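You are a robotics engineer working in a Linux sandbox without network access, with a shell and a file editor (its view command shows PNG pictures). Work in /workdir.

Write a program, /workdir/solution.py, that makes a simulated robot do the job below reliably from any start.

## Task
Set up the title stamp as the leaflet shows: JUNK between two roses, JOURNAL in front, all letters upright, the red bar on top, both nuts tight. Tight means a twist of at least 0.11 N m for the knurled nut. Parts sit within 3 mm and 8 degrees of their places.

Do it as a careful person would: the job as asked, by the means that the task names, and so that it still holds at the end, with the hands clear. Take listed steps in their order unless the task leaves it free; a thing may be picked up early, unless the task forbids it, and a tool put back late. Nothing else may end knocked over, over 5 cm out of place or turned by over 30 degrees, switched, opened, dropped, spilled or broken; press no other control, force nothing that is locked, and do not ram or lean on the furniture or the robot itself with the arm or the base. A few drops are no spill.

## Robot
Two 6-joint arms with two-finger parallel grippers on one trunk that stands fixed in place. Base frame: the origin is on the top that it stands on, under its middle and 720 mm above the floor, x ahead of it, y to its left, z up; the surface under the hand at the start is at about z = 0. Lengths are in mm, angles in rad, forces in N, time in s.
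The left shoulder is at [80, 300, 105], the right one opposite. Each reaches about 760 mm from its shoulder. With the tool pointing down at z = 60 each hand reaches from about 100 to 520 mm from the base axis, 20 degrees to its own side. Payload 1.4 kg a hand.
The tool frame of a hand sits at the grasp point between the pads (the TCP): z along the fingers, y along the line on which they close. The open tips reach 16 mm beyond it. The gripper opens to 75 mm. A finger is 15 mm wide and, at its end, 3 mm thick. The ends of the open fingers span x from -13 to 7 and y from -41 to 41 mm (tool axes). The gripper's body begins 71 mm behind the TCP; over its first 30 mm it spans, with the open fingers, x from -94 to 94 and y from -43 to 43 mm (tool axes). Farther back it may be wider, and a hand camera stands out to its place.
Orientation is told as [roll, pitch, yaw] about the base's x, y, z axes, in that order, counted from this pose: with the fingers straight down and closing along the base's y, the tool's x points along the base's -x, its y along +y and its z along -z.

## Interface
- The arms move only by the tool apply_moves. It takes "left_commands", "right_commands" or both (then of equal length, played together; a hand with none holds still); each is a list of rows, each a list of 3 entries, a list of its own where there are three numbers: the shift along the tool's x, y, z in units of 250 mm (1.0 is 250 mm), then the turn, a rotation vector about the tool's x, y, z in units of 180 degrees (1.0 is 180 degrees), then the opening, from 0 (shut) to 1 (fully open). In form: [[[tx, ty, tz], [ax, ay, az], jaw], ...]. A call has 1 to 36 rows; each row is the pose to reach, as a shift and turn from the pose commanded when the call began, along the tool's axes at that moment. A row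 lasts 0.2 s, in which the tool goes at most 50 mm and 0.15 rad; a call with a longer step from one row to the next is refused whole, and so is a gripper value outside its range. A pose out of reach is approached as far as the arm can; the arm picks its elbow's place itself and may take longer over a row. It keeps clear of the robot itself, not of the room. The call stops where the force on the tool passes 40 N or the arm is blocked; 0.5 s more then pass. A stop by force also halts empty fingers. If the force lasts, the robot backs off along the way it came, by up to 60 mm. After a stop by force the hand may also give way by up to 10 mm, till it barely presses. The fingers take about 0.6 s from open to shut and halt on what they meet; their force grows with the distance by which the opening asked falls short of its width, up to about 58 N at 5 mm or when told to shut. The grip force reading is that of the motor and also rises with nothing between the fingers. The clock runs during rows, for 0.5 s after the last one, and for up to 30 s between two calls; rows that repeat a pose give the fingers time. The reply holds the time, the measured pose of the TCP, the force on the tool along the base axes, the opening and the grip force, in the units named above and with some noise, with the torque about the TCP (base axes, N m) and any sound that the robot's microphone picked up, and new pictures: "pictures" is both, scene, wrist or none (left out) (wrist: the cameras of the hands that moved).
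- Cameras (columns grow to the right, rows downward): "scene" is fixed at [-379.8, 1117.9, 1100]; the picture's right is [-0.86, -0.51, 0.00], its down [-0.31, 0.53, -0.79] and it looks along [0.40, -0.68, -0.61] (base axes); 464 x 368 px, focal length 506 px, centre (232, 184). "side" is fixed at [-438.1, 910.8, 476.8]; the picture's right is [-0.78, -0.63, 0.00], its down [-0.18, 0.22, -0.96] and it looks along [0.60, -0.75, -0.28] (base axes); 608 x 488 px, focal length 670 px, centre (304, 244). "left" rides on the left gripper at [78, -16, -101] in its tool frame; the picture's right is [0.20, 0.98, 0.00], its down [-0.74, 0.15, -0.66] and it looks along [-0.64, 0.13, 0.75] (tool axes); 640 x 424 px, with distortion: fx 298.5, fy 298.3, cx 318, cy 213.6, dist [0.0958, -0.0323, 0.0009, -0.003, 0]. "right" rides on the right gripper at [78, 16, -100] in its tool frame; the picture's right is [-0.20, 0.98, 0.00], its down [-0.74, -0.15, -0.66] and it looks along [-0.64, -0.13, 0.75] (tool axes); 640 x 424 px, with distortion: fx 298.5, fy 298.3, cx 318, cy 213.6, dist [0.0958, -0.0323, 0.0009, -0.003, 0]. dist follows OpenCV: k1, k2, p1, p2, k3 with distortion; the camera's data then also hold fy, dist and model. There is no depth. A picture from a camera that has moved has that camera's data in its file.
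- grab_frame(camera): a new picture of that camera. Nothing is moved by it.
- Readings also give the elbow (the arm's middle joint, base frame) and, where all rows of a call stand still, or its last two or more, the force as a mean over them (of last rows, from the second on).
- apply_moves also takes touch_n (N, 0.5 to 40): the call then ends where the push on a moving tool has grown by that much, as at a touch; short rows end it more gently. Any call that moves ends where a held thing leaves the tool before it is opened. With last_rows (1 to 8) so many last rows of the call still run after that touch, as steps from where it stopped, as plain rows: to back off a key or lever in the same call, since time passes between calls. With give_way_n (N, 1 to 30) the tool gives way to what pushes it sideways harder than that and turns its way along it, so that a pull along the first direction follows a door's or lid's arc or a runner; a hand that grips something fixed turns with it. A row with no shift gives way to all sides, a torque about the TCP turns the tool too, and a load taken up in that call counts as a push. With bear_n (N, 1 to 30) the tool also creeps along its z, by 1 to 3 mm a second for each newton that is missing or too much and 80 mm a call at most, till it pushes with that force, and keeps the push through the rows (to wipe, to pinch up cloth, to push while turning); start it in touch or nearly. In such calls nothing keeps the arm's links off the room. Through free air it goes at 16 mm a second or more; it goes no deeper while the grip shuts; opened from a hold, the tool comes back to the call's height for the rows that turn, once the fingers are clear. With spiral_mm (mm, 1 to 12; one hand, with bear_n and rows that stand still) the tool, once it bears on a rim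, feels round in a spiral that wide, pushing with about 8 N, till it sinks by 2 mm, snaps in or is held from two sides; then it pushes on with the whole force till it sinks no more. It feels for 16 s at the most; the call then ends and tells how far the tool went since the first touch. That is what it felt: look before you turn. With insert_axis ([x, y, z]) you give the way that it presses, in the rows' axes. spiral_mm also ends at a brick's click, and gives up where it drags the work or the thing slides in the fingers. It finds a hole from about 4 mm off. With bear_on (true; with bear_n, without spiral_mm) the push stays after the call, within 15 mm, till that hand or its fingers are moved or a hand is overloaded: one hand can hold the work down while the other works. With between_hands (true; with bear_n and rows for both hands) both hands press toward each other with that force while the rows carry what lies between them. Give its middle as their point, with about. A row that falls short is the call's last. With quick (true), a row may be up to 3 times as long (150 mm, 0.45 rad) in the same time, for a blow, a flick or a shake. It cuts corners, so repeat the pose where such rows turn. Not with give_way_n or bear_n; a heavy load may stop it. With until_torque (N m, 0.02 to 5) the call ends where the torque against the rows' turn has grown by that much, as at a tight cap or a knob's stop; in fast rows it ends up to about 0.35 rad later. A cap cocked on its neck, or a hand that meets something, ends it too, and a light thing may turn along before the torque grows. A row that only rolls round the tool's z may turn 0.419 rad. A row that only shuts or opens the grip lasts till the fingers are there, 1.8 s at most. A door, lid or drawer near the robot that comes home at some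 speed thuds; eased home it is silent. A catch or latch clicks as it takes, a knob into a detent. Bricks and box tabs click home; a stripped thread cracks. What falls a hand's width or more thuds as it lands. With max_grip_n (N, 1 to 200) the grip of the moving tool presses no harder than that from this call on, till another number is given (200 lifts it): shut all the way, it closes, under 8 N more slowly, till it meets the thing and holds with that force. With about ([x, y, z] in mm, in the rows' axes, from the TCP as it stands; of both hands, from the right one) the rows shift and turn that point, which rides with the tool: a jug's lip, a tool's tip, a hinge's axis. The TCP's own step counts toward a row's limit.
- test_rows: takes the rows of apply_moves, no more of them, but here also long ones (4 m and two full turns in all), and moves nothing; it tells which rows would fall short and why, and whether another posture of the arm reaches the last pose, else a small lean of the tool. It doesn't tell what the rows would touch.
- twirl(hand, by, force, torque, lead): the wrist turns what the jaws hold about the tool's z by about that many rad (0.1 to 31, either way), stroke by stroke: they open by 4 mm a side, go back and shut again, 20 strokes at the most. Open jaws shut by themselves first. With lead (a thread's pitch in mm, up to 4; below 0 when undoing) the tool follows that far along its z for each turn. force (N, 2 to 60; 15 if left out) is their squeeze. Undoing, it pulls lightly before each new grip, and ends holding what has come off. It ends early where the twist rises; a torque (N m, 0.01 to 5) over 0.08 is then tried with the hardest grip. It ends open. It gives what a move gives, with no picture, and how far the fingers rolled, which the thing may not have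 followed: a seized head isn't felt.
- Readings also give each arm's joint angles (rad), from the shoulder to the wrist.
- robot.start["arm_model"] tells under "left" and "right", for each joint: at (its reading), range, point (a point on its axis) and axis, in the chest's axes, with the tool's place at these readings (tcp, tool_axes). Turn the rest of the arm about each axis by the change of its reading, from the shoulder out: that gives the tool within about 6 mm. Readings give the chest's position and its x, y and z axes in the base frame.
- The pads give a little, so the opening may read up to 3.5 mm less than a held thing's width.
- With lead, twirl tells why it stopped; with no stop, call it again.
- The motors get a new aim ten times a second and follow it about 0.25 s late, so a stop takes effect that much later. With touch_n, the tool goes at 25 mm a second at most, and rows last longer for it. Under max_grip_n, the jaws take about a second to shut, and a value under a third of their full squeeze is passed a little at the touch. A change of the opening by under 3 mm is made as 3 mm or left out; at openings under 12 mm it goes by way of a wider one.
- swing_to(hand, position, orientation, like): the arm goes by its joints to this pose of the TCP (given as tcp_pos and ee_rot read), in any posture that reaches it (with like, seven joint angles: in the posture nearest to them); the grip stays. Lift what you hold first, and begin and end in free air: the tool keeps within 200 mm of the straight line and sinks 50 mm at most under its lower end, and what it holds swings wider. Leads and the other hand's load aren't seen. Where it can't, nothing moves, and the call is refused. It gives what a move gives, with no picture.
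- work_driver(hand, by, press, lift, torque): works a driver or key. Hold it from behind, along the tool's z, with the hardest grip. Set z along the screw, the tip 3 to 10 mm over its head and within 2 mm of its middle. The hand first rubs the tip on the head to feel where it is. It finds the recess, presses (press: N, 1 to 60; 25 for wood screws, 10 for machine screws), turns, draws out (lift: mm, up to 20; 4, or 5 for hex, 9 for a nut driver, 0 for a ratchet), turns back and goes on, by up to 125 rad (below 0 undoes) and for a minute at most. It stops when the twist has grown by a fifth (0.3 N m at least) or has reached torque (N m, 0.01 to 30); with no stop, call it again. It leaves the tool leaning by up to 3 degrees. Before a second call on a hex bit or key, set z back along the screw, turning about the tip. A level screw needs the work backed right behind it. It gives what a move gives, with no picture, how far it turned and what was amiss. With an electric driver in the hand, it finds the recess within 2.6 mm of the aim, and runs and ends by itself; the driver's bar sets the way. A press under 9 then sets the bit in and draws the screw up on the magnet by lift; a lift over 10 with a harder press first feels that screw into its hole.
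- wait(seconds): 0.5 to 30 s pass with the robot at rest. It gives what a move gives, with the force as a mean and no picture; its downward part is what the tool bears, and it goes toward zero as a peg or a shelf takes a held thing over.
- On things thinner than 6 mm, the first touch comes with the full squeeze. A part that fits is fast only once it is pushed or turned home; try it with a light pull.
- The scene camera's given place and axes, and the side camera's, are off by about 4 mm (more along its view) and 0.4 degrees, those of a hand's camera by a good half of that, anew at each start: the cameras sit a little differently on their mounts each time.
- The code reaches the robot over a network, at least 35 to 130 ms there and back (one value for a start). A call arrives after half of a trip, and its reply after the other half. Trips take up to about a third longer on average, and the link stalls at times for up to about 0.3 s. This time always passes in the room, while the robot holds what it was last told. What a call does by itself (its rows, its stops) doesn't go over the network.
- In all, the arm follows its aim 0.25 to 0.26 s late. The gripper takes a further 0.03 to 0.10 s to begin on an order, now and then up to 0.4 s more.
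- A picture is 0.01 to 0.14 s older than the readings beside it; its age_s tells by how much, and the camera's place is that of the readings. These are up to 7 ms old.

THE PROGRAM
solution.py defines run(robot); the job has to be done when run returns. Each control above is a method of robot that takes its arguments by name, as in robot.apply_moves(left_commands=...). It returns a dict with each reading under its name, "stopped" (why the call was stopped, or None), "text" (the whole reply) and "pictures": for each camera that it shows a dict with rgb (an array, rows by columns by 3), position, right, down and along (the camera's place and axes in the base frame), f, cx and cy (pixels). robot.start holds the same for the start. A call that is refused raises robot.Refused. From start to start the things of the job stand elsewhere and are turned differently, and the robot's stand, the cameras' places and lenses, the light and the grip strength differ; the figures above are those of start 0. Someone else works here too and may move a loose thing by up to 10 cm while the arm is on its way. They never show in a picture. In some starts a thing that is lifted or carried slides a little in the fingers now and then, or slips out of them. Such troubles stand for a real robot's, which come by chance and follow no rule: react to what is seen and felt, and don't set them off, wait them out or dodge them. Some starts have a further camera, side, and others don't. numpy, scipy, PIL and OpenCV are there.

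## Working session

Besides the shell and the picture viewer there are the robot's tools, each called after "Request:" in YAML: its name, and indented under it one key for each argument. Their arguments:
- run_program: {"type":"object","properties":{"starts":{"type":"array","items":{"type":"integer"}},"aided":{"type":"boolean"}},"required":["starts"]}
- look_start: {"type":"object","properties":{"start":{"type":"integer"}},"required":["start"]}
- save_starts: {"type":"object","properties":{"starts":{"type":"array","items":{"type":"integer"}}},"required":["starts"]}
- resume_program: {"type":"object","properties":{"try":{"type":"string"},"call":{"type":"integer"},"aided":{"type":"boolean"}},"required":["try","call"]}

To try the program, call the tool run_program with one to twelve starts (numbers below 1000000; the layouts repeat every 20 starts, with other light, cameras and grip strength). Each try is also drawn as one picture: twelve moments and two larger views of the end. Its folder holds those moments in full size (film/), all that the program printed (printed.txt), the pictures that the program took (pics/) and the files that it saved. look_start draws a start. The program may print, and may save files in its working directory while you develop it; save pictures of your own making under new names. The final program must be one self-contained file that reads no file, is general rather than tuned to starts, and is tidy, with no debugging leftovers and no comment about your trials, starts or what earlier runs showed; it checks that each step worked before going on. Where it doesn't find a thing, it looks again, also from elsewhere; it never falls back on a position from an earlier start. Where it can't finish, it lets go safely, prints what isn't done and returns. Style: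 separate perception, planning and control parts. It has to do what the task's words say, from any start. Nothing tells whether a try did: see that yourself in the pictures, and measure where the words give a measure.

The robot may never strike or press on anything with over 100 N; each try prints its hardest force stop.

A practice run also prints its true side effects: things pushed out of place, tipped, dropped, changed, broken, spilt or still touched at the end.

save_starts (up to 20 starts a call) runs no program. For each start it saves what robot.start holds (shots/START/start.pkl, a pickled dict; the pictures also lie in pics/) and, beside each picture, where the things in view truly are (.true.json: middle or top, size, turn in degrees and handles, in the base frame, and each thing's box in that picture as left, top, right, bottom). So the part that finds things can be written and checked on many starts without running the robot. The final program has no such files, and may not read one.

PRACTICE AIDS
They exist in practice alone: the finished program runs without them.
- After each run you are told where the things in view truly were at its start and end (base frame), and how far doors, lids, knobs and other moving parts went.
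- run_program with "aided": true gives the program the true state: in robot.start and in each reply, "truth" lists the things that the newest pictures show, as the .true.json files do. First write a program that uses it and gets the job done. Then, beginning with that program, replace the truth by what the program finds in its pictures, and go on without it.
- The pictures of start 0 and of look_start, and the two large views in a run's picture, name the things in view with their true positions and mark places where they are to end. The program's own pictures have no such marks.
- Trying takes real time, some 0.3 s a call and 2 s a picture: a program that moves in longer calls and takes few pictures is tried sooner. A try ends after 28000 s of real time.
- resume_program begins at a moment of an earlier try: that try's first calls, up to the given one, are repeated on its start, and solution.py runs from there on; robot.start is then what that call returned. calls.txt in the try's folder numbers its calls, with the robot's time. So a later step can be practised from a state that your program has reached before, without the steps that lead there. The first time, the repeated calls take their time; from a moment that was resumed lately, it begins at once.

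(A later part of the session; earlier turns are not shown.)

Request:
run_program:
  starts: [1100,1101,1102,1103,1104,1105,1106,1107,1108,1109]
  aided: false

```text
start 1100: the program ran to its end; ended at 721 s after 413 calls; force stops 0; side effects: none; picture: runs/028_start1100/film.png
truly, at the start (base frame, mm): rose stamp middle [310.0, 325.0, 27.0], turned -90.0 degrees; letter j stamp middle [250.0, 325.0, 27.0], turned -90.0 degrees; letter u stamp middle [250.0, -265.0, 27.0], turned 0.0 degrees; letter n stamp middle [250.0, 225.0, 27.0], turned 0.0 degrees; letter k stamp middle [310.0, -265.0, 27.0], turned -90.0 degrees; rose stamp middle [250.0, -165.0, 27.0], turned -180.0 degrees; letter j stamp middle [250.0, -215.0, 27.0], turned -90.0 degrees; letter o stamp middle [250.0, 275.0, 27.0], turned -90.0 degrees; letter u stamp middle [310.0, 175.0, 27.0], turned -180.0 degrees; letter r stamp middle [310.0, -115.0, 27.0], turned -90.0 degrees; letter n stamp middle [310.0, 275.0, 27.0], turned 0.0 degrees; letter a stamp middle [250.0, 175.0, 27.0], turned -90.0 degrees; letter l stamp middle [310.0, -165.0, 27.0], turned -90.0 degrees; pressure bar middle [385.0, 30.0, 31.0], turned -90.0 degrees; knurled nut middle [380.0, 186.0, 12.0], turned -90.0 degrees; knurled nut middle [380.0, -126.0, 12.0], turned -90.0 degrees
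truly, at the end (base frame, mm): rose stamp middle [296.0, 77.0, 27.0], turned -90.0 degrees; letter j stamp middle [254.0, 87.0, 27.0], turned -90.0 degrees; letter u stamp middle [296.0, 39.0, 27.0], turned -90.0 degrees; letter n stamp middle [296.0, 20.0, 27.0], turned -90.0 degrees; letter k stamp middle [296.0, 1.0, 27.0], turned -90.0 degrees; rose stamp middle [296.0, -18.0, 27.0], turned -90.0 degrees; letter j stamp middle [296.0, 58.0, 27.0], turned -90.0 degrees; letter o stamp middle [254.0, 68.0, 27.0], turned -90.0 degrees; letter u stamp middle [254.0, 49.0, 27.0], turned -90.0 degrees; letter r stamp middle [254.0, 30.0, 27.0], turned -90.0 degrees; letter n stamp middle [254.0, 11.0, 27.0], turned -90.0 degrees; letter a stamp middle [254.0, -8.0, 27.0], turned -90.0 degrees; letter l stamp middle [254.0, -27.0, 27.0], turned -90.0 degrees; pressure bar middle [275.0, 30.0, 65.0], turned -90.0 degrees; knurled nut middle [276.0, 112.0, 59.0], turned -128.0 degrees; knurled nut middle [275.0, -52.0, 59.0], turned -106.0 degrees
The title stamp is set up.

start 1101: the program ran to its end; ended at 717 s after 442 calls; force stops 0; side effects: none; picture: runs/028_start1101/film.png
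truly, at the start (base frame, mm): rose stamp middle [310.0, 325.0, 27.0], turned -90.0 degrees; letter j stamp middle [250.0, 325.0, 27.0], turned -90.0 degrees; letter u stamp middle [250.0, -265.0, 27.0], turned 0.0 degrees; letter n stamp middle [250.0, 225.0, 27.0], turned 0.0 degrees; letter k stamp middle [310.0, -265.0, 27.0], turned -90.0 degrees; rose stamp middle [250.0, -165.0, 27.0], turned -180.0 degrees; letter j stamp middle [250.0, -215.0, 27.0], turned -90.0 degrees; letter o stamp middle [250.0, 275.0, 27.0], turned -90.0 degrees; letter u stamp middle [310.0, 175.0, 27.0], turned -180.0 degrees; letter r stamp middle [310.0, -115.0, 27.0], turned -90.0 degrees; letter n stamp middle [310.0, 275.0, 27.0], turned 0.0 degrees; letter a stamp middle [250.0, 175.0, 27.0], turned -90.0 degrees; letter l stamp middle [310.0, -165.0, 27.0], turned -90.0 degrees; pressure bar middle [385.0, 30.0, 31.0], turned -90.0 degrees; knurled nut middle [380.0, 186.0, 12.0], turned -90.0 degrees; knurled nut middle [380.0, -126.0, 12.0], turned -90.0 degrees
truly, at the end (base frame, mm): rose stamp middle [296.0, 78.0, 27.0], turned -90.0 degrees; letter j stamp middle [254.0, 87.0, 27.0], turned -90.0 degrees; letter u stamp middle [296.0, 40.0, 27.0], turned -90.0 degrees; letter n stamp middle [296.0, 21.0, 27.0], turned -90.0 degrees; letter k stamp middle [296.0, 2.0, 27.0], turned -90.0 degrees; rose stamp middle [296.0, -17.0, 27.0], turned -90.0 degrees; letter j stamp middle [296.0, 59.0, 27.0], turned -90.0 degrees; letter o stamp middle [254.0, 68.0, 27.0], turned -90.0 degrees; letter u stamp middle [254.0, 49.0, 27.0], turned -90.0 degrees; letter r stamp middle [254.0, 30.0, 27.0], turned -90.0 degrees; letter n stamp middle [254.0, 11.0, 27.0], turned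 -90.0 degrees; letter a stamp middle [254.0, -8.0, 27.0], turned -90.0 degrees; letter l stamp middle [254.0, -27.0, 27.0], turned -90.0 degrees; pressure bar middle [275.0, 31.0, 65.0], turned -90.0 degrees; knurled nut middle [275.0, 113.0, 59.0], turned -128.0 degrees; knurled nut middle [274.0, -51.0, 59.0], turned -36.0 degrees
The title stamp is set up.

start 1102: the program ran to its end; ended at 666 s after 411 calls; force stops 0; side effects: none; picture: runs/028_start1102/film.png
truly, at the start (base frame, mm): rose stamp middle [310.0, 275.0, 27.0], turned -90.0 degrees; letter j stamp middle [250.0, 275.0, 27.0], turned -90.0 degrees; letter u stamp middle [250.0, -315.0, 27.0], turned 0.0 degrees; letter n stamp middle [250.0, 175.0, 27.0], turned 0.0 degrees; letter k stamp middle [310.0, -315.0, 27.0], turned -90.0 degrees; rose stamp middle [250.0, -215.0, 27.0], turned -180.0 degrees; letter j stamp middle [250.0, -265.0, 27.0], turned -90.0 degrees; letter o stamp middle [250.0, 225.0, 27.0], turned -90.0 degrees; letter u stamp middle [310.0, 125.0, 27.0], turned -180.0 degrees; letter r stamp middle [310.0, -165.0, 27.0], turned -90.0 degrees; letter n stamp middle [310.0, 225.0, 27.0], turned 0.0 degrees; letter a stamp middle [250.0, 125.0, 27.0], turned -90.0 degrees; letter l stamp middle [310.0, -215.0, 27.0], turned -90.0 degrees; pressure bar middle [385.0, -20.0, 31.0], turned -90.0 degrees; knurled nut middle [372.0, 118.0, 12.0], turned -57.0 degrees; knurled nut middle [380.0, -176.0, 12.0], turned -90.0 degrees
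truly, at the end (base frame, mm): rose stamp middle [296.0, 28.0, 27.0], turned 180.0 degrees; letter j stamp middle [296.0, 9.0, 27.0], turned -90.0 degrees; letter u stamp middle [254.0, -1.0, 27.0], turned -90.0 degrees; letter n stamp middle [296.0, -29.0, 27.0], turned -90.0 degrees; letter k stamp middle [296.0, -48.0, 27.0], turned -90.0 degrees; rose stamp middle [296.0, -67.0, 27.0], turned -90.0 degrees; letter j stamp middle [254.0, 37.0, 27.0], turned -90.0 degrees; letter o stamp middle [254.0, 18.0, 27.0], turned -90.0 degrees; letter u stamp middle [296.0, -10.0, 27.0], turned -90.0 degrees; letter r stamp middle [254.0, -20.0, 27.0], turned -90.0 degrees; letter n stamp middle [254.0, -39.0, 27.0], turned -90.0 degrees; letter a stamp middle [254.0, -58.0, 27.0], turned -90.0 degrees; letter l stamp middle [254.0, -77.0, 27.0], turned -90.0 degrees; pressure bar middle [275.0, -19.0, 65.0], turned -90.0 degrees; knurled nut middle [276.0, 62.0, 59.0], turned -112.0 degrees; knurled nut middle [275.0, -102.0, 59.0], turned -83.0 degrees
The title stamp is set up.

start 1103: the program ran to its end; ended at 805 s after 460 calls; force stops 0; side effects: none; picture: runs/028_start1103/film.png
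truly, at the start (base frame, mm): rose stamp middle [310.0, 225.0, 27.0], turned -90.0 degrees; letter j stamp middle [250.0, 225.0, 27.0], turned -90.0 degrees; letter u stamp middle [250.0, -365.0, 27.0], turned 0.0 degrees; letter n stamp middle [250.0, 125.0, 27.0], turned 0.0 degrees; letter k stamp middle [310.0, -365.0, 27.0], turned -90.0 degrees; rose stamp middle [250.0, -265.0, 27.0], turned -180.0 degrees; letter j stamp middle [250.0, -315.0, 27.0], turned -90.0 degrees; letter o stamp middle [250.0, 175.0, 27.0], turned -90.0 degrees; letter u stamp middle [310.0, 75.0, 27.0], turned -180.0 degrees; letter r stamp middle [310.0, -215.0, 27.0], turned -90.0 degrees; letter n stamp middle [310.0, 175.0, 27.0], turned 0.0 degrees; letter a stamp middle [250.0, 75.0, 27.0], turned -90.0 degrees; letter l stamp middle [310.0, -265.0, 27.0], turned -90.0 degrees; pressure bar middle [385.0, -70.0, 31.0], turned -90.0 degrees; knurled nut middle [380.0, 86.0, 12.0], turned -90.0 degrees; knurled nut middle [380.0, -226.0, 12.0], turned -90.0 degrees
truly, at the end (base frame, mm): rose stamp middle [296.0, -23.0, 27.0], turned 180.0 degrees; letter j stamp middle [254.0, -13.0, 27.0], turned -90.0 degrees; letter u stamp middle [254.0, -51.0, 27.0], turned -90.0 degrees; letter n stamp middle [296.0, -80.0, 27.0], turned -90.0 degrees; letter k stamp middle [296.0, -99.0, 27.0], turned -90.0 degrees; rose stamp middle [296.0, -118.0, 27.0], turned -180.0 degrees; letter j stamp middle [296.0, -42.0, 27.0], turned -90.0 degrees; letter o stamp middle [254.0, -32.0, 27.0], turned -90.0 degrees; letter u stamp middle [296.0, -61.0, 27.0], turned -90.0 degrees; letter r stamp middle [254.0, -71.0, 27.0], turned -90.0 degrees; letter n stamp middle [254.0, -89.0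, 27.0], turned -90.0 degrees; letter a stamp middle [254.0, -109.0, 27.0], turned -90.0 degrees; letter l stamp middle [254.0, -128.0, 27.0], turned -90.0 degrees; pressure bar middle [274.0, -72.0, 65.0], turned -90.0 degrees; knurled nut middle [275.0, 11.0, 59.0], turned -88.0 degrees; knurled nut middle [275.0, -153.0, 59.0], turned -65.0 degrees
The title stamp is set up.

start 1104: the program ran to its end; ended at 695 s after 410 calls; force stops 0; side effects: none; picture: runs/028_start1104/film.png
truly, at the start (base frame, mm): rose stamp middle [310.0, 275.0, 27.0], turned -90.0 degrees; letter j stamp middle [250.0, 275.0, 27.0], turned -90.0 degrees; letter u stamp middle [250.0, -315.0, 27.0], turned 0.0 degrees; letter n stamp middle [250.0, 175.0, 27.0], turned 0.0 degrees; letter k stamp middle [310.0, -315.0, 27.0], turned -90.0 degrees; rose stamp middle [250.0, -215.0, 27.0], turned -180.0 degrees; letter j stamp middle [250.0, -265.0, 27.0], turned -90.0 degrees; letter o stamp middle [250.0, 225.0, 27.0], turned -90.0 degrees; letter u stamp middle [310.0, 125.0, 27.0], turned -180.0 degrees; letter r stamp middle [310.0, -165.0, 27.0], turned -90.0 degrees; letter n stamp middle [310.0, 225.0, 27.0], turned 0.0 degrees; letter a stamp middle [250.0, 125.0, 27.0], turned -90.0 degrees; letter l stamp middle [310.0, -215.0, 27.0], turned -90.0 degrees; pressure bar middle [385.0, -20.0, 31.0], turned -90.0 degrees; knurled nut middle [383.0, 122.0, 12.0], turned 96.0 degrees; knurled nut middle [380.0, -176.0, 12.0], turned -90.0 degrees
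truly, at the end (base frame, mm): rose stamp middle [296.0, 28.0, 27.0], turned 180.0 degrees; letter j stamp middle [296.0, 9.0, 27.0], turned -90.0 degrees; letter u stamp middle [254.0, -1.0, 27.0], turned -90.0 degrees; letter n stamp middle [296.0, -29.0, 27.0], turned -90.0 degrees; letter k stamp middle [296.0, -48.0, 27.0], turned -90.0 degrees; rose stamp middle [296.0, -68.0, 27.0], turned -90.0 degrees; letter j stamp middle [254.0, 37.0, 27.0], turned -90.0 degrees; letter o stamp middle [254.0, 18.0, 27.0], turned -90.0 degrees; letter u stamp middle [296.0, -11.0, 27.0], turned -90.0 degrees; letter r stamp middle [254.0, -20.0, 27.0], turned -90.0 degrees; letter n stamp middle [254.0, -39.0, 27.0], turned -90.0 degrees; letter l stamp middle [254.0, -77.0, 27.0], turned -90.0 degrees; pressure bar middle [274.0, -19.0, 65.0], turned -91.0 degrees; knurled nut middle [276.0, 62.0, 59.0], turned 90.0 degrees; knurled nut middle [274.0, -102.0, 59.0], turned -37.0 degrees; letter m stamp middle [310.0, -265.0, 27.0], turned 180.0 degrees
The title stamp is set up.

start 1105: the program ran to its end; ended at 774 s after 469 calls; force stops 0; side effects: none; picture: runs/028_start1105/film.png
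truly, at the start (base frame, mm): rose stamp middle [310.0, 275.0, 27.0], turned -90.0 degrees; letter j stamp middle [250.0, 275.0, 27.0], turned -90.0 degrees; letter u stamp middle [250.0, -315.0, 27.0], turned 0.0 degrees; letter n stamp middle [250.0, 175.0, 27.0], turned 0.0 degrees; letter k stamp middle [310.0, -315.0, 27.0], turned -90.0 degrees; rose stamp middle [250.0, -215.0, 27.0], turned -180.0 degrees; letter j stamp middle [250.0, -265.0, 27.0], turned -90.0 degrees; letter o stamp middle [250.0, 225.0, 27.0], turned -90.0 degrees; letter u stamp middle [310.0, 125.0, 27.0], turned -180.0 degrees; letter r stamp middle [310.0, -165.0, 27.0], turned -90.0 degrees; letter n stamp middle [310.0, 225.0, 27.0], turned 0.0 degrees; letter a stamp middle [250.0, 125.0, 27.0], turned -90.0 degrees; letter l stamp middle [310.0, -215.0, 27.0], turned -90.0 degrees; pressure bar middle [399.0, -112.0, 23.0], turned 60.0 degrees; knurled nut middle [383.0, 126.0, 12.0], turned -176.0 degrees; knurled nut middle [396.0, -187.0, 12.0], turned -179.0 degrees
truly, at the end (base frame, mm): rose stamp middle [296.0, 27.0, 27.0], turned 180.0 degrees; letter j stamp middle [254.0, 37.0, 27.0], turned -90.0 degrees; letter u stamp middle [296.0, -11.0, 27.0], turned -90.0 degrees; letter n stamp middle [254.0, -39.0, 27.0], turned -90.0 degrees; letter k stamp middle [296.0, -49.0, 27.0], turned -90.0 degrees; rose stamp middle [296.0, -68.0, 27.0], turned 180.0 degrees; letter j stamp middle [296.0, 8.0, 27.0], turned -90.0 degrees; letter o stamp middle [254.0, 18.0, 27.0], turned -90.0 degrees; letter u stamp middle [254.0, -1.0, 27.0], turned -90.0 degrees; letter r stamp middle [254.0, -21.0, 27.0], turned -90.0 degrees; letter n stamp middle [296.0, -30.0,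 27.0], turned -90.0 degrees; letter a stamp middle [254.0, -58.0, 27.0], turned -90.0 degrees; letter l stamp middle [254.0, -77.0, 27.0], turned -90.0 degrees; pressure bar middle [274.0, -20.0, 65.0], turned 90.0 degrees; knurled nut middle [276.0, 62.0, 59.0], turned -138.0 degrees; knurled nut middle [275.0, -102.0, 59.0], turned 114.0 degrees
The title stamp is set up.

start 1106: the program ran to its end; ended at 705 s after 430 calls; force stops 0; side effects: none; picture: runs/028_start1106/film.png
truly, at the start (base frame, mm): rose stamp middle [310.0, 175.0, 27.0], turned -90.0 degrees; letter j stamp middle [250.0, 175.0, 27.0], turned -90.0 degrees; letter u stamp middle [250.0, -415.0, 27.0], turned 0.0 degrees; letter n stamp middle [250.0, 75.0, 27.0], turned 0.0 degrees; letter k stamp middle [310.0, -415.0, 27.0], turned -90.0 degrees; rose stamp middle [250.0, -315.0, 27.0], turned -180.0 degrees; letter j stamp middle [250.0, -365.0, 27.0], turned -90.0 degrees; letter o stamp middle [250.0, 125.0, 27.0], turned -90.0 degrees; letter u stamp middle [310.0, 25.0, 27.0], turned -180.0 degrees; letter r stamp middle [310.0, -265.0, 27.0], turned -90.0 degrees; letter n stamp middle [310.0, 125.0, 27.0], turned 0.0 degrees; letter a stamp middle [250.0, 25.0, 27.0], turned -90.0 degrees; letter l stamp middle [310.0, -315.0, 27.0], turned -90.0 degrees; pressure bar middle [385.0, -120.0, 31.0], turned -90.0 degrees; knurled nut middle [360.0, 19.0, 12.0], turned -15.0 degrees; knurled nut middle [380.0, -276.0, 12.0], turned -90.0 degrees
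truly, at the end (base frame, mm): rose stamp middle [296.0, -72.0, 27.0], turned 180.0 degrees; letter j stamp middle [296.0, -91.0, 27.0], turned -90.0 degrees; letter u stamp middle [254.0, -101.0, 27.0], turned -90.0 degrees; letter n stamp middle [254.0, -139.0, 27.0], turned -90.0 degrees; letter k stamp middle [296.0, -148.0, 27.0], turned -90.0 degrees; rose stamp middle [296.0, -167.0, 27.0], turned -90.0 degrees; letter j stamp middle [254.0, -63.0, 27.0], turned -90.0 degrees; letter o stamp middle [254.0, -82.0, 27.0], turned -90.0 degrees; letter u stamp middle [296.0, -110.0, 27.0], turned -90.0 degrees; letter r stamp middle [254.0, -120.0, 27.0], turned -90.0 degrees; letter n stamp middle [296.0, -129.0, 27.0], turned -90.0 degrees; letter a stamp middle [254.0, -158.0, 27.0], turned -90.0 degrees; letter l stamp middle [254.0, -177.0, 27.0], turned -90.0 degrees; pressure bar middle [275.0, -120.0, 65.0], turned -90.0 degrees; knurled nut middle [276.0, -38.0, 59.0], turned 8.0 degrees; knurled nut middle [275.0, -202.0, 59.0], turned -68.0 degrees
The title stamp is set up.

start 1107: the program ran to its end; ended at 913 s after 499 calls; force stops 0; side effects: none; picture: runs/028_start1107/film.png
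truly, at the start (base frame, mm): rose stamp middle [310.0, 275.0, 27.0], turned -90.0 degrees; letter j stamp middle [250.0, 275.0, 27.0], turned -90.0 degrees; letter u stamp middle [250.0, -315.0, 27.0], turned 0.0 degrees; letter n stamp middle [250.0, 175.0, 27.0], turned 0.0 degrees; letter k stamp middle [310.0, -315.0, 27.0], turned -90.0 degrees; rose stamp middle [250.0, -215.0, 27.0], turned -180.0 degrees; letter j stamp middle [250.0, -265.0, 27.0], turned -90.0 degrees; letter o stamp middle [250.0, 225.0, 27.0], turned -90.0 degrees; letter u stamp middle [310.0, 125.0, 27.0], turned -180.0 degrees; letter r stamp middle [310.0, -165.0, 27.0], turned -90.0 degrees; letter n stamp middle [310.0, 225.0, 27.0], turned 0.0 degrees; letter a stamp middle [250.0, 125.0, 27.0], turned -90.0 degrees; letter l stamp middle [310.0, -215.0, 27.0], turned -90.0 degrees; pressure bar middle [397.0, 7.0, 31.0], turned 77.0 degrees; knurled nut middle [380.0, 136.0, 12.0], turned -90.0 degrees; knurled nut middle [380.0, -176.0, 12.0], turned -90.0 degrees
truly, at the end (base frame, mm): rose stamp middle [296.0, 27.0, 27.0], turned -180.0 degrees; letter j stamp middle [296.0, 8.0, 27.0], turned -90.0 degrees; letter u stamp middle [254.0, -1.0, 27.0], turned -90.0 degrees; letter n stamp middle [296.0, -30.0, 27.0], turned -90.0 degrees; letter k stamp middle [296.0, -49.0, 27.0], turned -90.0 degrees; letter j stamp middle [254.0, 37.0, 27.0], turned -90.0 degrees; letter o stamp middle [254.0, 18.0, 27.0], turned -90.0 degrees; letter u stamp middle [296.0, -11.0, 27.0], turned -90.0 degrees; letter r stamp middle [254.0, -20.0, 27.0], turned -90.0 degrees; letter n stamp middle [254.0, -39.0, 27.0], turned -90.0 degrees; letter a stamp middle [254.0, -58.0,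 27.0], turned -90.0 degrees; letter l stamp middle [254.0, -77.0, 27.0], turned -90.0 degrees; pressure bar middle [276.0, -20.0, 65.0], turned 90.0 degrees; knurled nut middle [275.0, 61.0, 59.0], turned -87.0 degrees; knurled nut middle [276.0, -103.0, 59.0], turned -10.0 degrees; letter m stamp middle [310.0, -265.0, 27.0], turned -180.0 degrees
The title stamp is set up.

start 1108: the program ran to its end; ended at 706 s after 411 calls; force stops 0; side effects: none; picture: runs/028_start1108/film.png
truly, at the start (base frame, mm): rose stamp middle [310.0, 325.0, 27.0], turned -90.0 degrees; letter j stamp middle [271.0, 345.0, 27.0], turned -48.0 degrees; letter u stamp middle [250.0, -265.0, 27.0], turned 0.0 degrees; letter n stamp middle [250.0, 225.0, 27.0], turned 0.0 degrees; letter k stamp middle [310.0, -265.0, 27.0], turned -90.0 degrees; rose stamp middle [250.0, -165.0, 27.0], turned -180.0 degrees; letter j stamp middle [250.0, -215.0, 27.0], turned -90.0 degrees; letter o stamp middle [250.0, 275.0, 27.0], turned -90.0 degrees; letter u stamp middle [310.0, 175.0, 27.0], turned -180.0 degrees; letter r stamp middle [310.0, -115.0, 27.0], turned -90.0 degrees; letter n stamp middle [310.0, 275.0, 27.0], turned 0.0 degrees; letter a stamp middle [250.0, 175.0, 27.0], turned -90.0 degrees; letter l stamp middle [310.0, -165.0, 27.0], turned -90.0 degrees; pressure bar middle [386.0, 58.0, 31.0], turned -95.0 degrees; knurled nut middle [380.0, 186.0, 12.0], turned -90.0 degrees; knurled nut middle [366.0, -118.0, 12.0], turned 110.0 degrees
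truly, at the end (base frame, mm): rose stamp middle [296.0, 77.0, 27.0], turned -90.0 degrees; letter j stamp middle [254.0, 87.0, 27.0], turned -90.0 degrees; letter u stamp middle [296.0, 39.0, 27.0], turned -90.0 degrees; letter n stamp middle [296.0, 21.0, 27.0], turned -90.0 degrees; letter k stamp middle [296.0, 1.0, 27.0], turned -90.0 degrees; rose stamp middle [296.0, -18.0, 27.0], turned -90.0 degrees; letter j stamp middle [296.0, 59.0, 27.0], turned -90.0 degrees; letter o stamp middle [254.0, 68.0, 27.0], turned -90.0 degrees; letter u stamp middle [254.0, 49.0, 27.0], turned -90.0 degrees; letter r stamp middle [254.0, 30.0, 27.0], turned -90.0 degrees; letter n stamp middle [254.0, 11.0, 27.0], turned -90.0 degrees; letter a stamp middle [254.0, -8.0, 27.0], turned -90.0 degrees; letter l stamp middle [254.0, -27.0, 27.0], turned -90.0 degrees; pressure bar middle [275.0, 29.0, 65.0], turned -90.0 degrees; knurled nut middle [275.0, 112.0, 59.0], turned -128.0 degrees; knurled nut middle [275.0, -52.0, 59.0], turned 100.0 degrees
The title stamp is set up.

start 1109: the program ran to its end; ended at 716 s after 424 calls; force stops 0; side effects: none; picture: runs/028_start1109/film.png
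truly, at the start (base frame, mm): rose stamp middle [310.0, 275.0, 27.0], turned -90.0 degrees; letter j stamp middle [250.0, 275.0, 27.0], turned -90.0 degrees; letter u stamp middle [250.0, -315.0, 27.0], turned 0.0 degrees; letter n stamp middle [250.0, 175.0, 27.0], turned 0.0 degrees; letter k stamp middle [310.0, -315.0, 27.0], turned -90.0 degrees; rose stamp middle [250.0, -215.0, 27.0], turned -180.0 degrees; letter j stamp middle [250.0, -265.0, 27.0], turned -90.0 degrees; letter o stamp middle [250.0, 225.0, 27.0], turned -90.0 degrees; letter u stamp middle [310.0, 125.0, 27.0], turned -180.0 degrees; letter r stamp middle [310.0, -165.0, 27.0], turned -90.0 degrees; letter n stamp middle [310.0, 225.0, 27.0], turned 0.0 degrees; letter a stamp middle [250.0, 125.0, 27.0], turned -90.0 degrees; letter l stamp middle [310.0, -215.0, 27.0], turned -90.0 degrees; pressure bar middle [397.0, -125.0, 28.0], turned -76.0 degrees; knurled nut middle [380.0, 136.0, 12.0], turned -90.0 degrees; knurled nut middle [380.0, -176.0, 12.0], turned -90.0 degrees
truly, at the end (base frame, mm): rose stamp middle [296.0, 28.0, 27.0], turned -180.0 degrees; letter j stamp middle [296.0, 9.0, 27.0], turned -90.0 degrees; letter u stamp middle [254.0, -1.0, 27.0], turned -90.0 degrees; letter n stamp middle [296.0, -29.0, 27.0], turned -90.0 degrees; letter k stamp middle [296.0, -49.0, 27.0], turned -90.0 degrees; rose stamp middle [296.0, -68.0, 27.0], turned -90.0 degrees; letter j stamp middle [254.0, 37.0, 27.0], turned -90.0 degrees; letter o stamp middle [254.0, 18.0, 27.0], turned -90.0 degrees; letter u stamp middle [296.0, -10.0, 27.0], turned -90.0 degrees; letter n stamp middle [254.0, -39.0, 27.0], turned -90.0 degrees; letter a stamp middle [254.0, -58.0,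 27.0], turned -90.0 degrees; letter l stamp middle [254.0, -77.0, 27.0], turned -90.0 degrees; pressure bar middle [275.0, -19.0, 65.0], turned -91.0 degrees; knurled nut middle [276.0, 62.0, 59.0], turned -157.0 degrees; knurled nut middle [275.0, -102.0, 59.0], turned -36.0 degrees; letter m stamp middle [310.0, -265.0, 27.0], turned 180.0 degrees
The title stamp is set up.
```

```bash
cd /workdir; ls runs | grep ^028; ls runs/028_start1104; ls runs/028_start1104/film; ls runs/028_start1104/pics | tail -5
```

```text
028_start1100
028_start1101
028_start1102
028_start1103
028_start1104
028_start1105
028_start1106
028_start1107
028_start1108
028_start1109
calls.txt
film
film.png
pics
printed.txt
solution.py
00_0s.png
01_25s.png
02_63s.png
03_90s.png
04_115s.png
05_150s.png
06_217s.png
07_271s.png
08_343s.png
09_440s.png
10_603s.png
11_695s.png
451_right.png
455_right.json
455_right.png
456_right.json
456_right.png
```

View /workdir/runs/028_start1104/film.png

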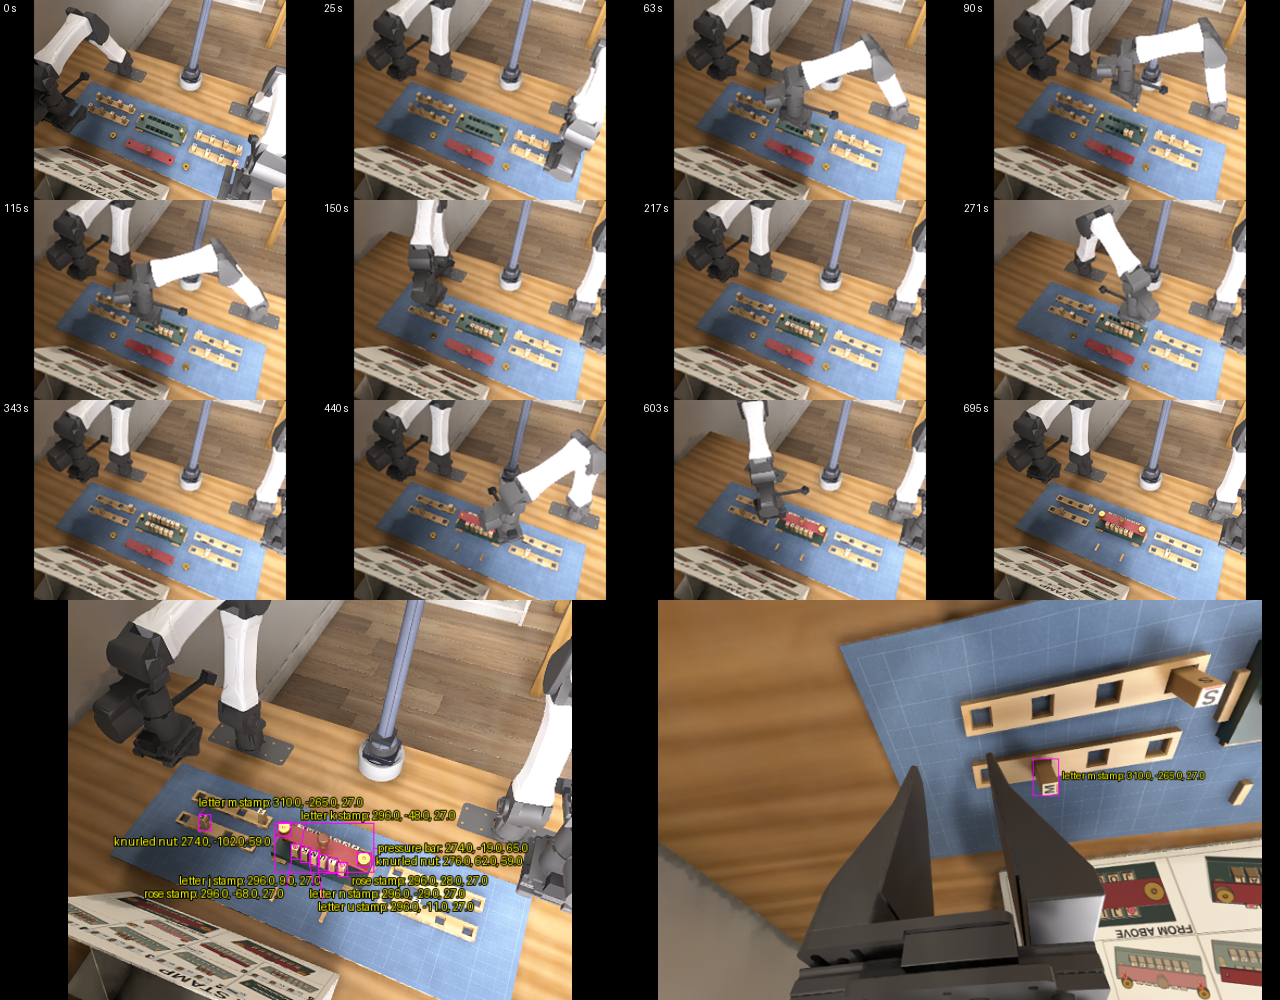

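```bash
cd /workdir; cat dev/mont.py; for s in 1104 1107 1109; do echo == $s; ls runs/028_start$s/pics/*.png | sed 's/.*\///' | tr '\n' ' '; echo; cat runs/028_start$s/printed.txt; done; sed -n 1,20p runs/028_start1104/calls.txt
```

```text
import sys, cv2, numpy as np
def mont(files, cols, out='/tmp/a.png', scale=1.0):
    ims=[]
    for f in files:
        im=cv2.imread(f) if isinstance(f,str) else f
        if scale!=1: im=cv2.resize(im,None,fx=scale,fy=scale,interpolation=cv2.INTER_CUBIC if scale>1 else cv2.INTER_AREA)
        if isinstance(f,str): cv2.putText(im,f.split('/')[-1][:-4],(5,18),0,0.5,(0,255,255),1)
        ims.append(im)
    h=max(i.shape[0] for i in ims); w=max(i.shape[1] for i in ims)
    ims=[cv2.copyMakeBorder(i,0,h-i.shape[0],0,w-i.shape[1],0) for i in ims]
    while len(ims)%cols: ims.append(np.zeros_like(ims[0]))
    cv2.imwrite(out,np.vstack([np.hstack(ims[i:i+cols]) for i in range(0,len(ims),cols)]))
if __name__=='__main__':
    mont(sys.argv[3:],int(sys.argv[1]),scale=float(sys.argv[2]))
== 1104
000_left.png 000_right.png 000_scene.png 000_side.png 001_left.png 003_right.png 005_right.png 007_right.png 008_right.png 010_right.png 012_left.png 014_left.png 015_left.png 017_left.png 019_left.png 020_left.png 021_left.png 022_left.png 024_left.png 025_left.png 026_left.png 027_left.png 029_left.png 030_left.png 032_left.png 035_left.png 036_left.png 037_left.png 039_left.png 040_left.png 041_left.png 043_left.png 045_left.png 056_left.png 057_left.png 058_left.png 060_left.png 061_left.png 063_left.png 066_left.png 067_left.png 069_left.png 070_left.png 071_left.png 072_left.png 074_left.png 075_left.png 076_left.png 077_left.png 080_left.png 081_left.png 083_left.png 084_left.png 085_left.png 086_left.png 088_left.png 089_left.png 091_left.png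 092_left.png 094_left.png 097_right.png 098_right.png 099_right.png 100_right.png 102_right.png 103_right.png 104_right.png 105_right.png 107_right.png 108_right.png 110_right.png 112_right.png 114_right.png 115_right.png 116_right.png 117_right.png 119_right.png 120_right.png 121_right.png 122_right.png 124_right.png 126_right.png 128_right.png 129_right.png 130_right.png 131_right.png 132_right.png 134_right.png 135_right.png 137_right.png 139_left.png 141_left.png 142_left.png 143_left.png 144_left.png 145_left.png 146_left.png 148_left.png 149_left.png 150_left.png 151_left.png 152_left.png 154_left.png 165_right.png 166_right.png 167_right.png 168_right.png 169_right.png 171_right.png 174_right.png 177_right.png 178_right.png 179_right.png 180_right.png 182_right.png 183_right.png 184_right.png 185_right.png 186_right.png 187_right.png 189_right.png 191_right.png 192_right.png 193_right.png 194_right.png 195_right.png 196_right.png 197_right.png 198_right.png 201_right.png 203_left.png 204_left.png 205_left.png 206_left.png 207_left.png 209_left.png 210_left.png 211_left.png 213_left.png 214_left.png 215_left.png 216_left.png 217_left.png 218_left.png 220_left.png 221_left.png 222_left.png 224_left.png 226_right.png 227_right.png 229_right.png 230_right.png 231_right.png 232_right.png 233_right.png 234_right.png 235_right.png 236_right.png 237_right.png 238_right.png 240_right.png 243_left.png 245_right.png 246_right.png 247_right.png 248_right.png 249_right.png 251_right.png 252_right.png 253_right.png 255_right.png 256_right.png 257_right.png 258_right.png 259_right.png 260_right.png 261_right.png 262_right.png 264_right.png 265_right.png 267_left.png 269_left.png 270_left.png 271_left.png 272_left.png 273_left.png 274_left.png 275_left.png 276_left.png 277_left.png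 278_left.png 279_left.png 280_left.png 281_left.png 282_left.png 284_left.png 285_left.png 286_left.png 287_left.png 288_left.png 289_left.png 290_left.png 291_left.png 292_left.png 293_left.png 294_left.png 296_left.png 297_left.png 298_left.png 299_left.png 304_left.png 305_left.png 306_left.png 307_left.png 311_left.png 312_left.png 313_left.png 314_left.png 315_left.png 320_left.png 324_left.png 328_left.png 333_left.png 334_left.png 338_left.png 342_left.png 346_left.png 348_left.png 352_left.png 356_left.png 360_left.png 365_left.png 369_left.png 370_left.png 372_right.png 373_right.png 374_right.png 375_right.png 376_right.png 377_right.png 378_right.png 379_right.png 382_right.png 383_right.png 384_right.png 388_right.png 389_right.png 390_right.png 394_right.png 395_right.png 396_right.png 397_right.png 402_right.png 403_right.png 407_right.png 411_right.png 415_right.png 419_right.png 420_right.png 422_right.png 426_right.png 427_right.png 431_right.png 435_right.png 436_right.png 440_right.png 445_right.png 446_right.png 450_right.png 451_right.png 455_right.png 456_right.png 
The title stamp is set up.
== 1107
000_left.png 000_right.png 000_scene.png 000_side.png 001_left.png 003_right.png 005_right.png 007_right.png 008_right.png 010_right.png 012_left.png 014_left.png 016_left.png 019_left.png 021_left.png 022_left.png 023_left.png 025_left.png 026_left.png 027_left.png 029_left.png 031_left.png 034_left.png 035_left.png 036_left.png 038_left.png 039_left.png 040_left.png 042_left.png 044_left.png 055_left.png 056_left.png 058_left.png 059_left.png 060_left.png 062_left.png 065_left.png 067_left.png 068_left.png 070_left.png 071_left.png 072_left.png 074_left.png 075_left.png 076_left.png 079_left.png 080_left.png 082_left.png 083_left.png 084_left.png 085_left.png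 087_left.png 088_left.png 089_left.png 092_left.png 094_right.png 096_right.png 097_right.png 098_right.png 099_right.png 100_right.png 102_right.png 103_right.png 104_right.png 105_right.png 108_right.png 110_right.png 111_right.png 113_right.png 114_right.png 115_right.png 116_right.png 118_right.png 120_right.png 122_right.png 124_right.png 125_right.png 126_right.png 127_right.png 128_right.png 130_right.png 131_right.png 133_right.png 135_left.png 137_left.png 138_left.png 139_left.png 140_left.png 141_left.png 142_left.png 144_left.png 145_left.png 146_left.png 148_left.png 159_right.png 160_right.png 161_right.png 162_right.png 163_right.png 165_right.png 168_right.png 171_right.png 172_right.png 173_right.png 175_right.png 176_right.png 177_right.png 178_right.png 179_right.png 181_right.png 183_right.png 184_right.png 185_right.png 186_right.png 187_right.png 188_right.png 189_right.png 191_right.png 192_right.png 194_right.png 196_left.png 197_left.png 198_left.png 200_left.png 201_left.png 202_left.png 203_left.png 204_left.png 206_left.png 207_left.png 209_left.png 210_left.png 211_left.png 212_left.png 213_left.png 214_left.png 215_left.png 216_left.png 218_left.png 221_right.png 222_right.png 223_right.png 224_right.png 225_right.png 226_right.png 228_right.png 230_right.png 232_left.png 234_right.png 235_right.png 237_right.png 238_right.png 239_right.png 240_right.png 241_right.png 243_right.png 244_right.png 245_right.png 246_right.png 247_right.png 248_right.png 249_right.png 250_right.png 252_right.png 253_right.png 254_right.png 255_right.png 257_right.png 258_right.png 260_left.png 261_left.png 262_left.png 264_left.png 265_left.png 266_left.png 267_left.png 268_left.png 269_left.png 270_left.png 271_left.png 272_left.png 273_left.png 274_left.png 275_left.png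 276_left.png 277_left.png 278_left.png 279_left.png 281_left.png 282_left.png 283_left.png 284_left.png 285_left.png 287_left.png 288_left.png 289_left.png 290_left.png 291_left.png 292_left.png 293_left.png 294_left.png 295_left.png 297_left.png 298_left.png 299_left.png 304_left.png 305_left.png 306_left.png 310_left.png 311_left.png 315_left.png 320_left.png 321_left.png 325_left.png 329_left.png 333_left.png 338_left.png 339_left.png 340_left.png 344_left.png 345_left.png 349_left.png 354_left.png 358_left.png 359_left.png 360_left.png 364_left.png 365_left.png 367_left.png 369_left.png 370_left.png 371_left.png 372_left.png 376_left.png 377_left.png 381_left.png 382_left.png 384_right.png 385_right.png 386_right.png 387_right.png 389_right.png 391_right.png 392_right.png 393_right.png 394_right.png 395_right.png 396_right.png 397_right.png 398_right.png 399_right.png 400_right.png 402_right.png 404_right.png 406_right.png 407_right.png 408_right.png 409_right.png 410_right.png 411_right.png 412_right.png 413_right.png 414_right.png 415_right.png 416_right.png 417_right.png 418_right.png 419_right.png 420_right.png 421_right.png 422_right.png 423_right.png 425_right.png 426_right.png 427_right.png 428_right.png 429_right.png 430_right.png 432_right.png 434_right.png 437_right.png 438_right.png 439_right.png 440_right.png 443_right.png 444_right.png 447_right.png 449_right.png 450_right.png 451_right.png 452_right.png 453_right.png 454_right.png 455_right.png 456_right.png 457_right.png 458_right.png 459_right.png 461_right.png 464_right.png 465_right.png 466_right.png 467_right.png 468_right.png 469_right.png 470_right.png 471_right.png 472_right.png 473_right.png 474_right.png 475_right.png 476_right.png 477_right.png 479_right.png 480_right.png 482_right.png 483_right.png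 484_right.png 488_right.png 489_right.png 493_right.png 494_right.png 498_right.png 499_right.png 503_right.png 508_right.png 512_right.png 516_right.png 517_right.png 521_right.png 522_right.png 526_right.png 530_right.png 535_right.png 536_right.png 537_right.png 541_right.png 542_right.png 546_right.png 547_right.png 551_right.png 552_right.png 
The title stamp is set up.
== 1109
000_left.png 000_right.png 000_scene.png 000_side.png 001_left.png 003_right.png 005_right.png 007_right.png 008_right.png 010_right.png 012_left.png 014_left.png 016_left.png 018_left.png 020_left.png 021_left.png 022_left.png 024_left.png 025_left.png 027_left.png 028_left.png 029_left.png 030_left.png 033_left.png 036_left.png 038_left.png 039_left.png 040_left.png 042_left.png 043_left.png 044_left.png 046_left.png 047_left.png 048_left.png 049_left.png 050_left.png 052_left.png 054_left.png 070_left.png 071_left.png 073_left.png 074_left.png 075_left.png 078_left.png 079_left.png 082_left.png 084_left.png 085_left.png 087_left.png 088_left.png 089_left.png 090_left.png 092_left.png 093_left.png 094_left.png 095_left.png 096_left.png 098_left.png 099_left.png 100_left.png 101_left.png 104_left.png 105_left.png 106_left.png 108_left.png 109_left.png 110_left.png 111_left.png 113_left.png 114_left.png 115_left.png 116_left.png 117_left.png 118_left.png 120_left.png 122_left.png 125_right.png 126_right.png 127_right.png 128_right.png 130_right.png 131_right.png 132_right.png 133_right.png 134_right.png 137_right.png 139_right.png 140_right.png 142_right.png 143_right.png 144_right.png 145_right.png 147_right.png 148_right.png 150_right.png 152_right.png 154_right.png 155_right.png 156_right.png 157_right.png 158_right.png 159_right.png 161_right.png 162_right.png 164_right.png 166_left.png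 168_left.png 169_left.png 170_left.png 171_left.png 172_left.png 173_left.png 174_left.png 176_left.png 178_left.png 188_right.png 190_right.png 191_right.png 192_right.png 193_right.png 194_right.png 197_right.png 201_right.png 202_right.png 203_right.png 204_right.png 205_right.png 206_right.png 207_right.png 209_right.png 210_right.png 211_right.png 212_right.png 213_right.png 214_right.png 216_right.png 217_right.png 218_right.png 220_right.png 221_right.png 222_right.png 223_right.png 224_right.png 225_right.png 227_right.png 230_left.png 231_left.png 232_left.png 233_left.png 234_left.png 235_left.png 236_left.png 237_left.png 238_left.png 240_left.png 241_left.png 242_left.png 243_left.png 245_left.png 246_left.png 247_left.png 248_left.png 249_left.png 250_left.png 252_left.png 253_left.png 254_left.png 255_left.png 256_left.png 257_left.png 258_left.png 259_left.png 261_left.png 263_right.png 265_right.png 266_right.png 267_right.png 268_right.png 269_right.png 270_right.png 271_right.png 273_right.png 276_left.png 278_right.png 279_right.png 280_right.png 281_right.png 282_right.png 283_right.png 284_right.png 285_right.png 287_right.png 288_right.png 289_right.png 291_right.png 292_right.png 294_left.png 295_left.png 296_left.png 297_left.png 298_left.png 300_left.png 301_left.png 302_left.png 304_left.png 305_left.png 306_left.png 307_left.png 311_left.png 312_left.png 314_left.png 315_left.png 319_left.png 320_left.png 324_left.png 329_left.png 333_left.png 337_left.png 338_left.png 343_left.png 347_left.png 351_left.png 352_left.png 356_left.png 361_left.png 365_left.png 366_left.png 367_left.png 371_left.png 372_left.png 374_right.png 376_right.png 377_right.png 378_right.png 379_right.png 380_right.png 381_right.png 382_right.png 383_right.png 384_right.png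 385_right.png 386_right.png 387_right.png 388_right.png 390_right.png 391_right.png 392_right.png 393_right.png 394_right.png 395_right.png 400_right.png 401_right.png 402_right.png 406_right.png 407_right.png 408_right.png 412_right.png 413_right.png 414_right.png 419_right.png 420_right.png 421_right.png 422_right.png 423_right.png 427_right.png 428_right.png 432_right.png 433_right.png 437_right.png 442_right.png 446_right.png 450_right.png 454_right.png 455_right.png 456_right.png 457_right.png 458_right.png 463_right.png 464_right.png 468_right.png 472_right.png 473_right.png 
The title stamp is set up.
1 2.0 s apply_moves
2 4.5 s apply_moves
3 6.5 s apply_moves
4 8.4 s apply_moves
5 9.0 s test_rows
6 10.6 s apply_moves
7 12.8 s apply_moves
8 14.6 s apply_moves
9 17.6 s apply_moves
10 19.7 s apply_moves
11 21.4 s apply_moves
12 23.1 s apply_moves
13 23.6 s test_rows
14 25.0 s apply_moves
15 26.9 s apply_moves
16 28.4 s apply_moves
17 30.0 s apply_moves
18 34.1 s apply_moves
19 35.2 s apply_moves
20 37.1 s apply_moves
```

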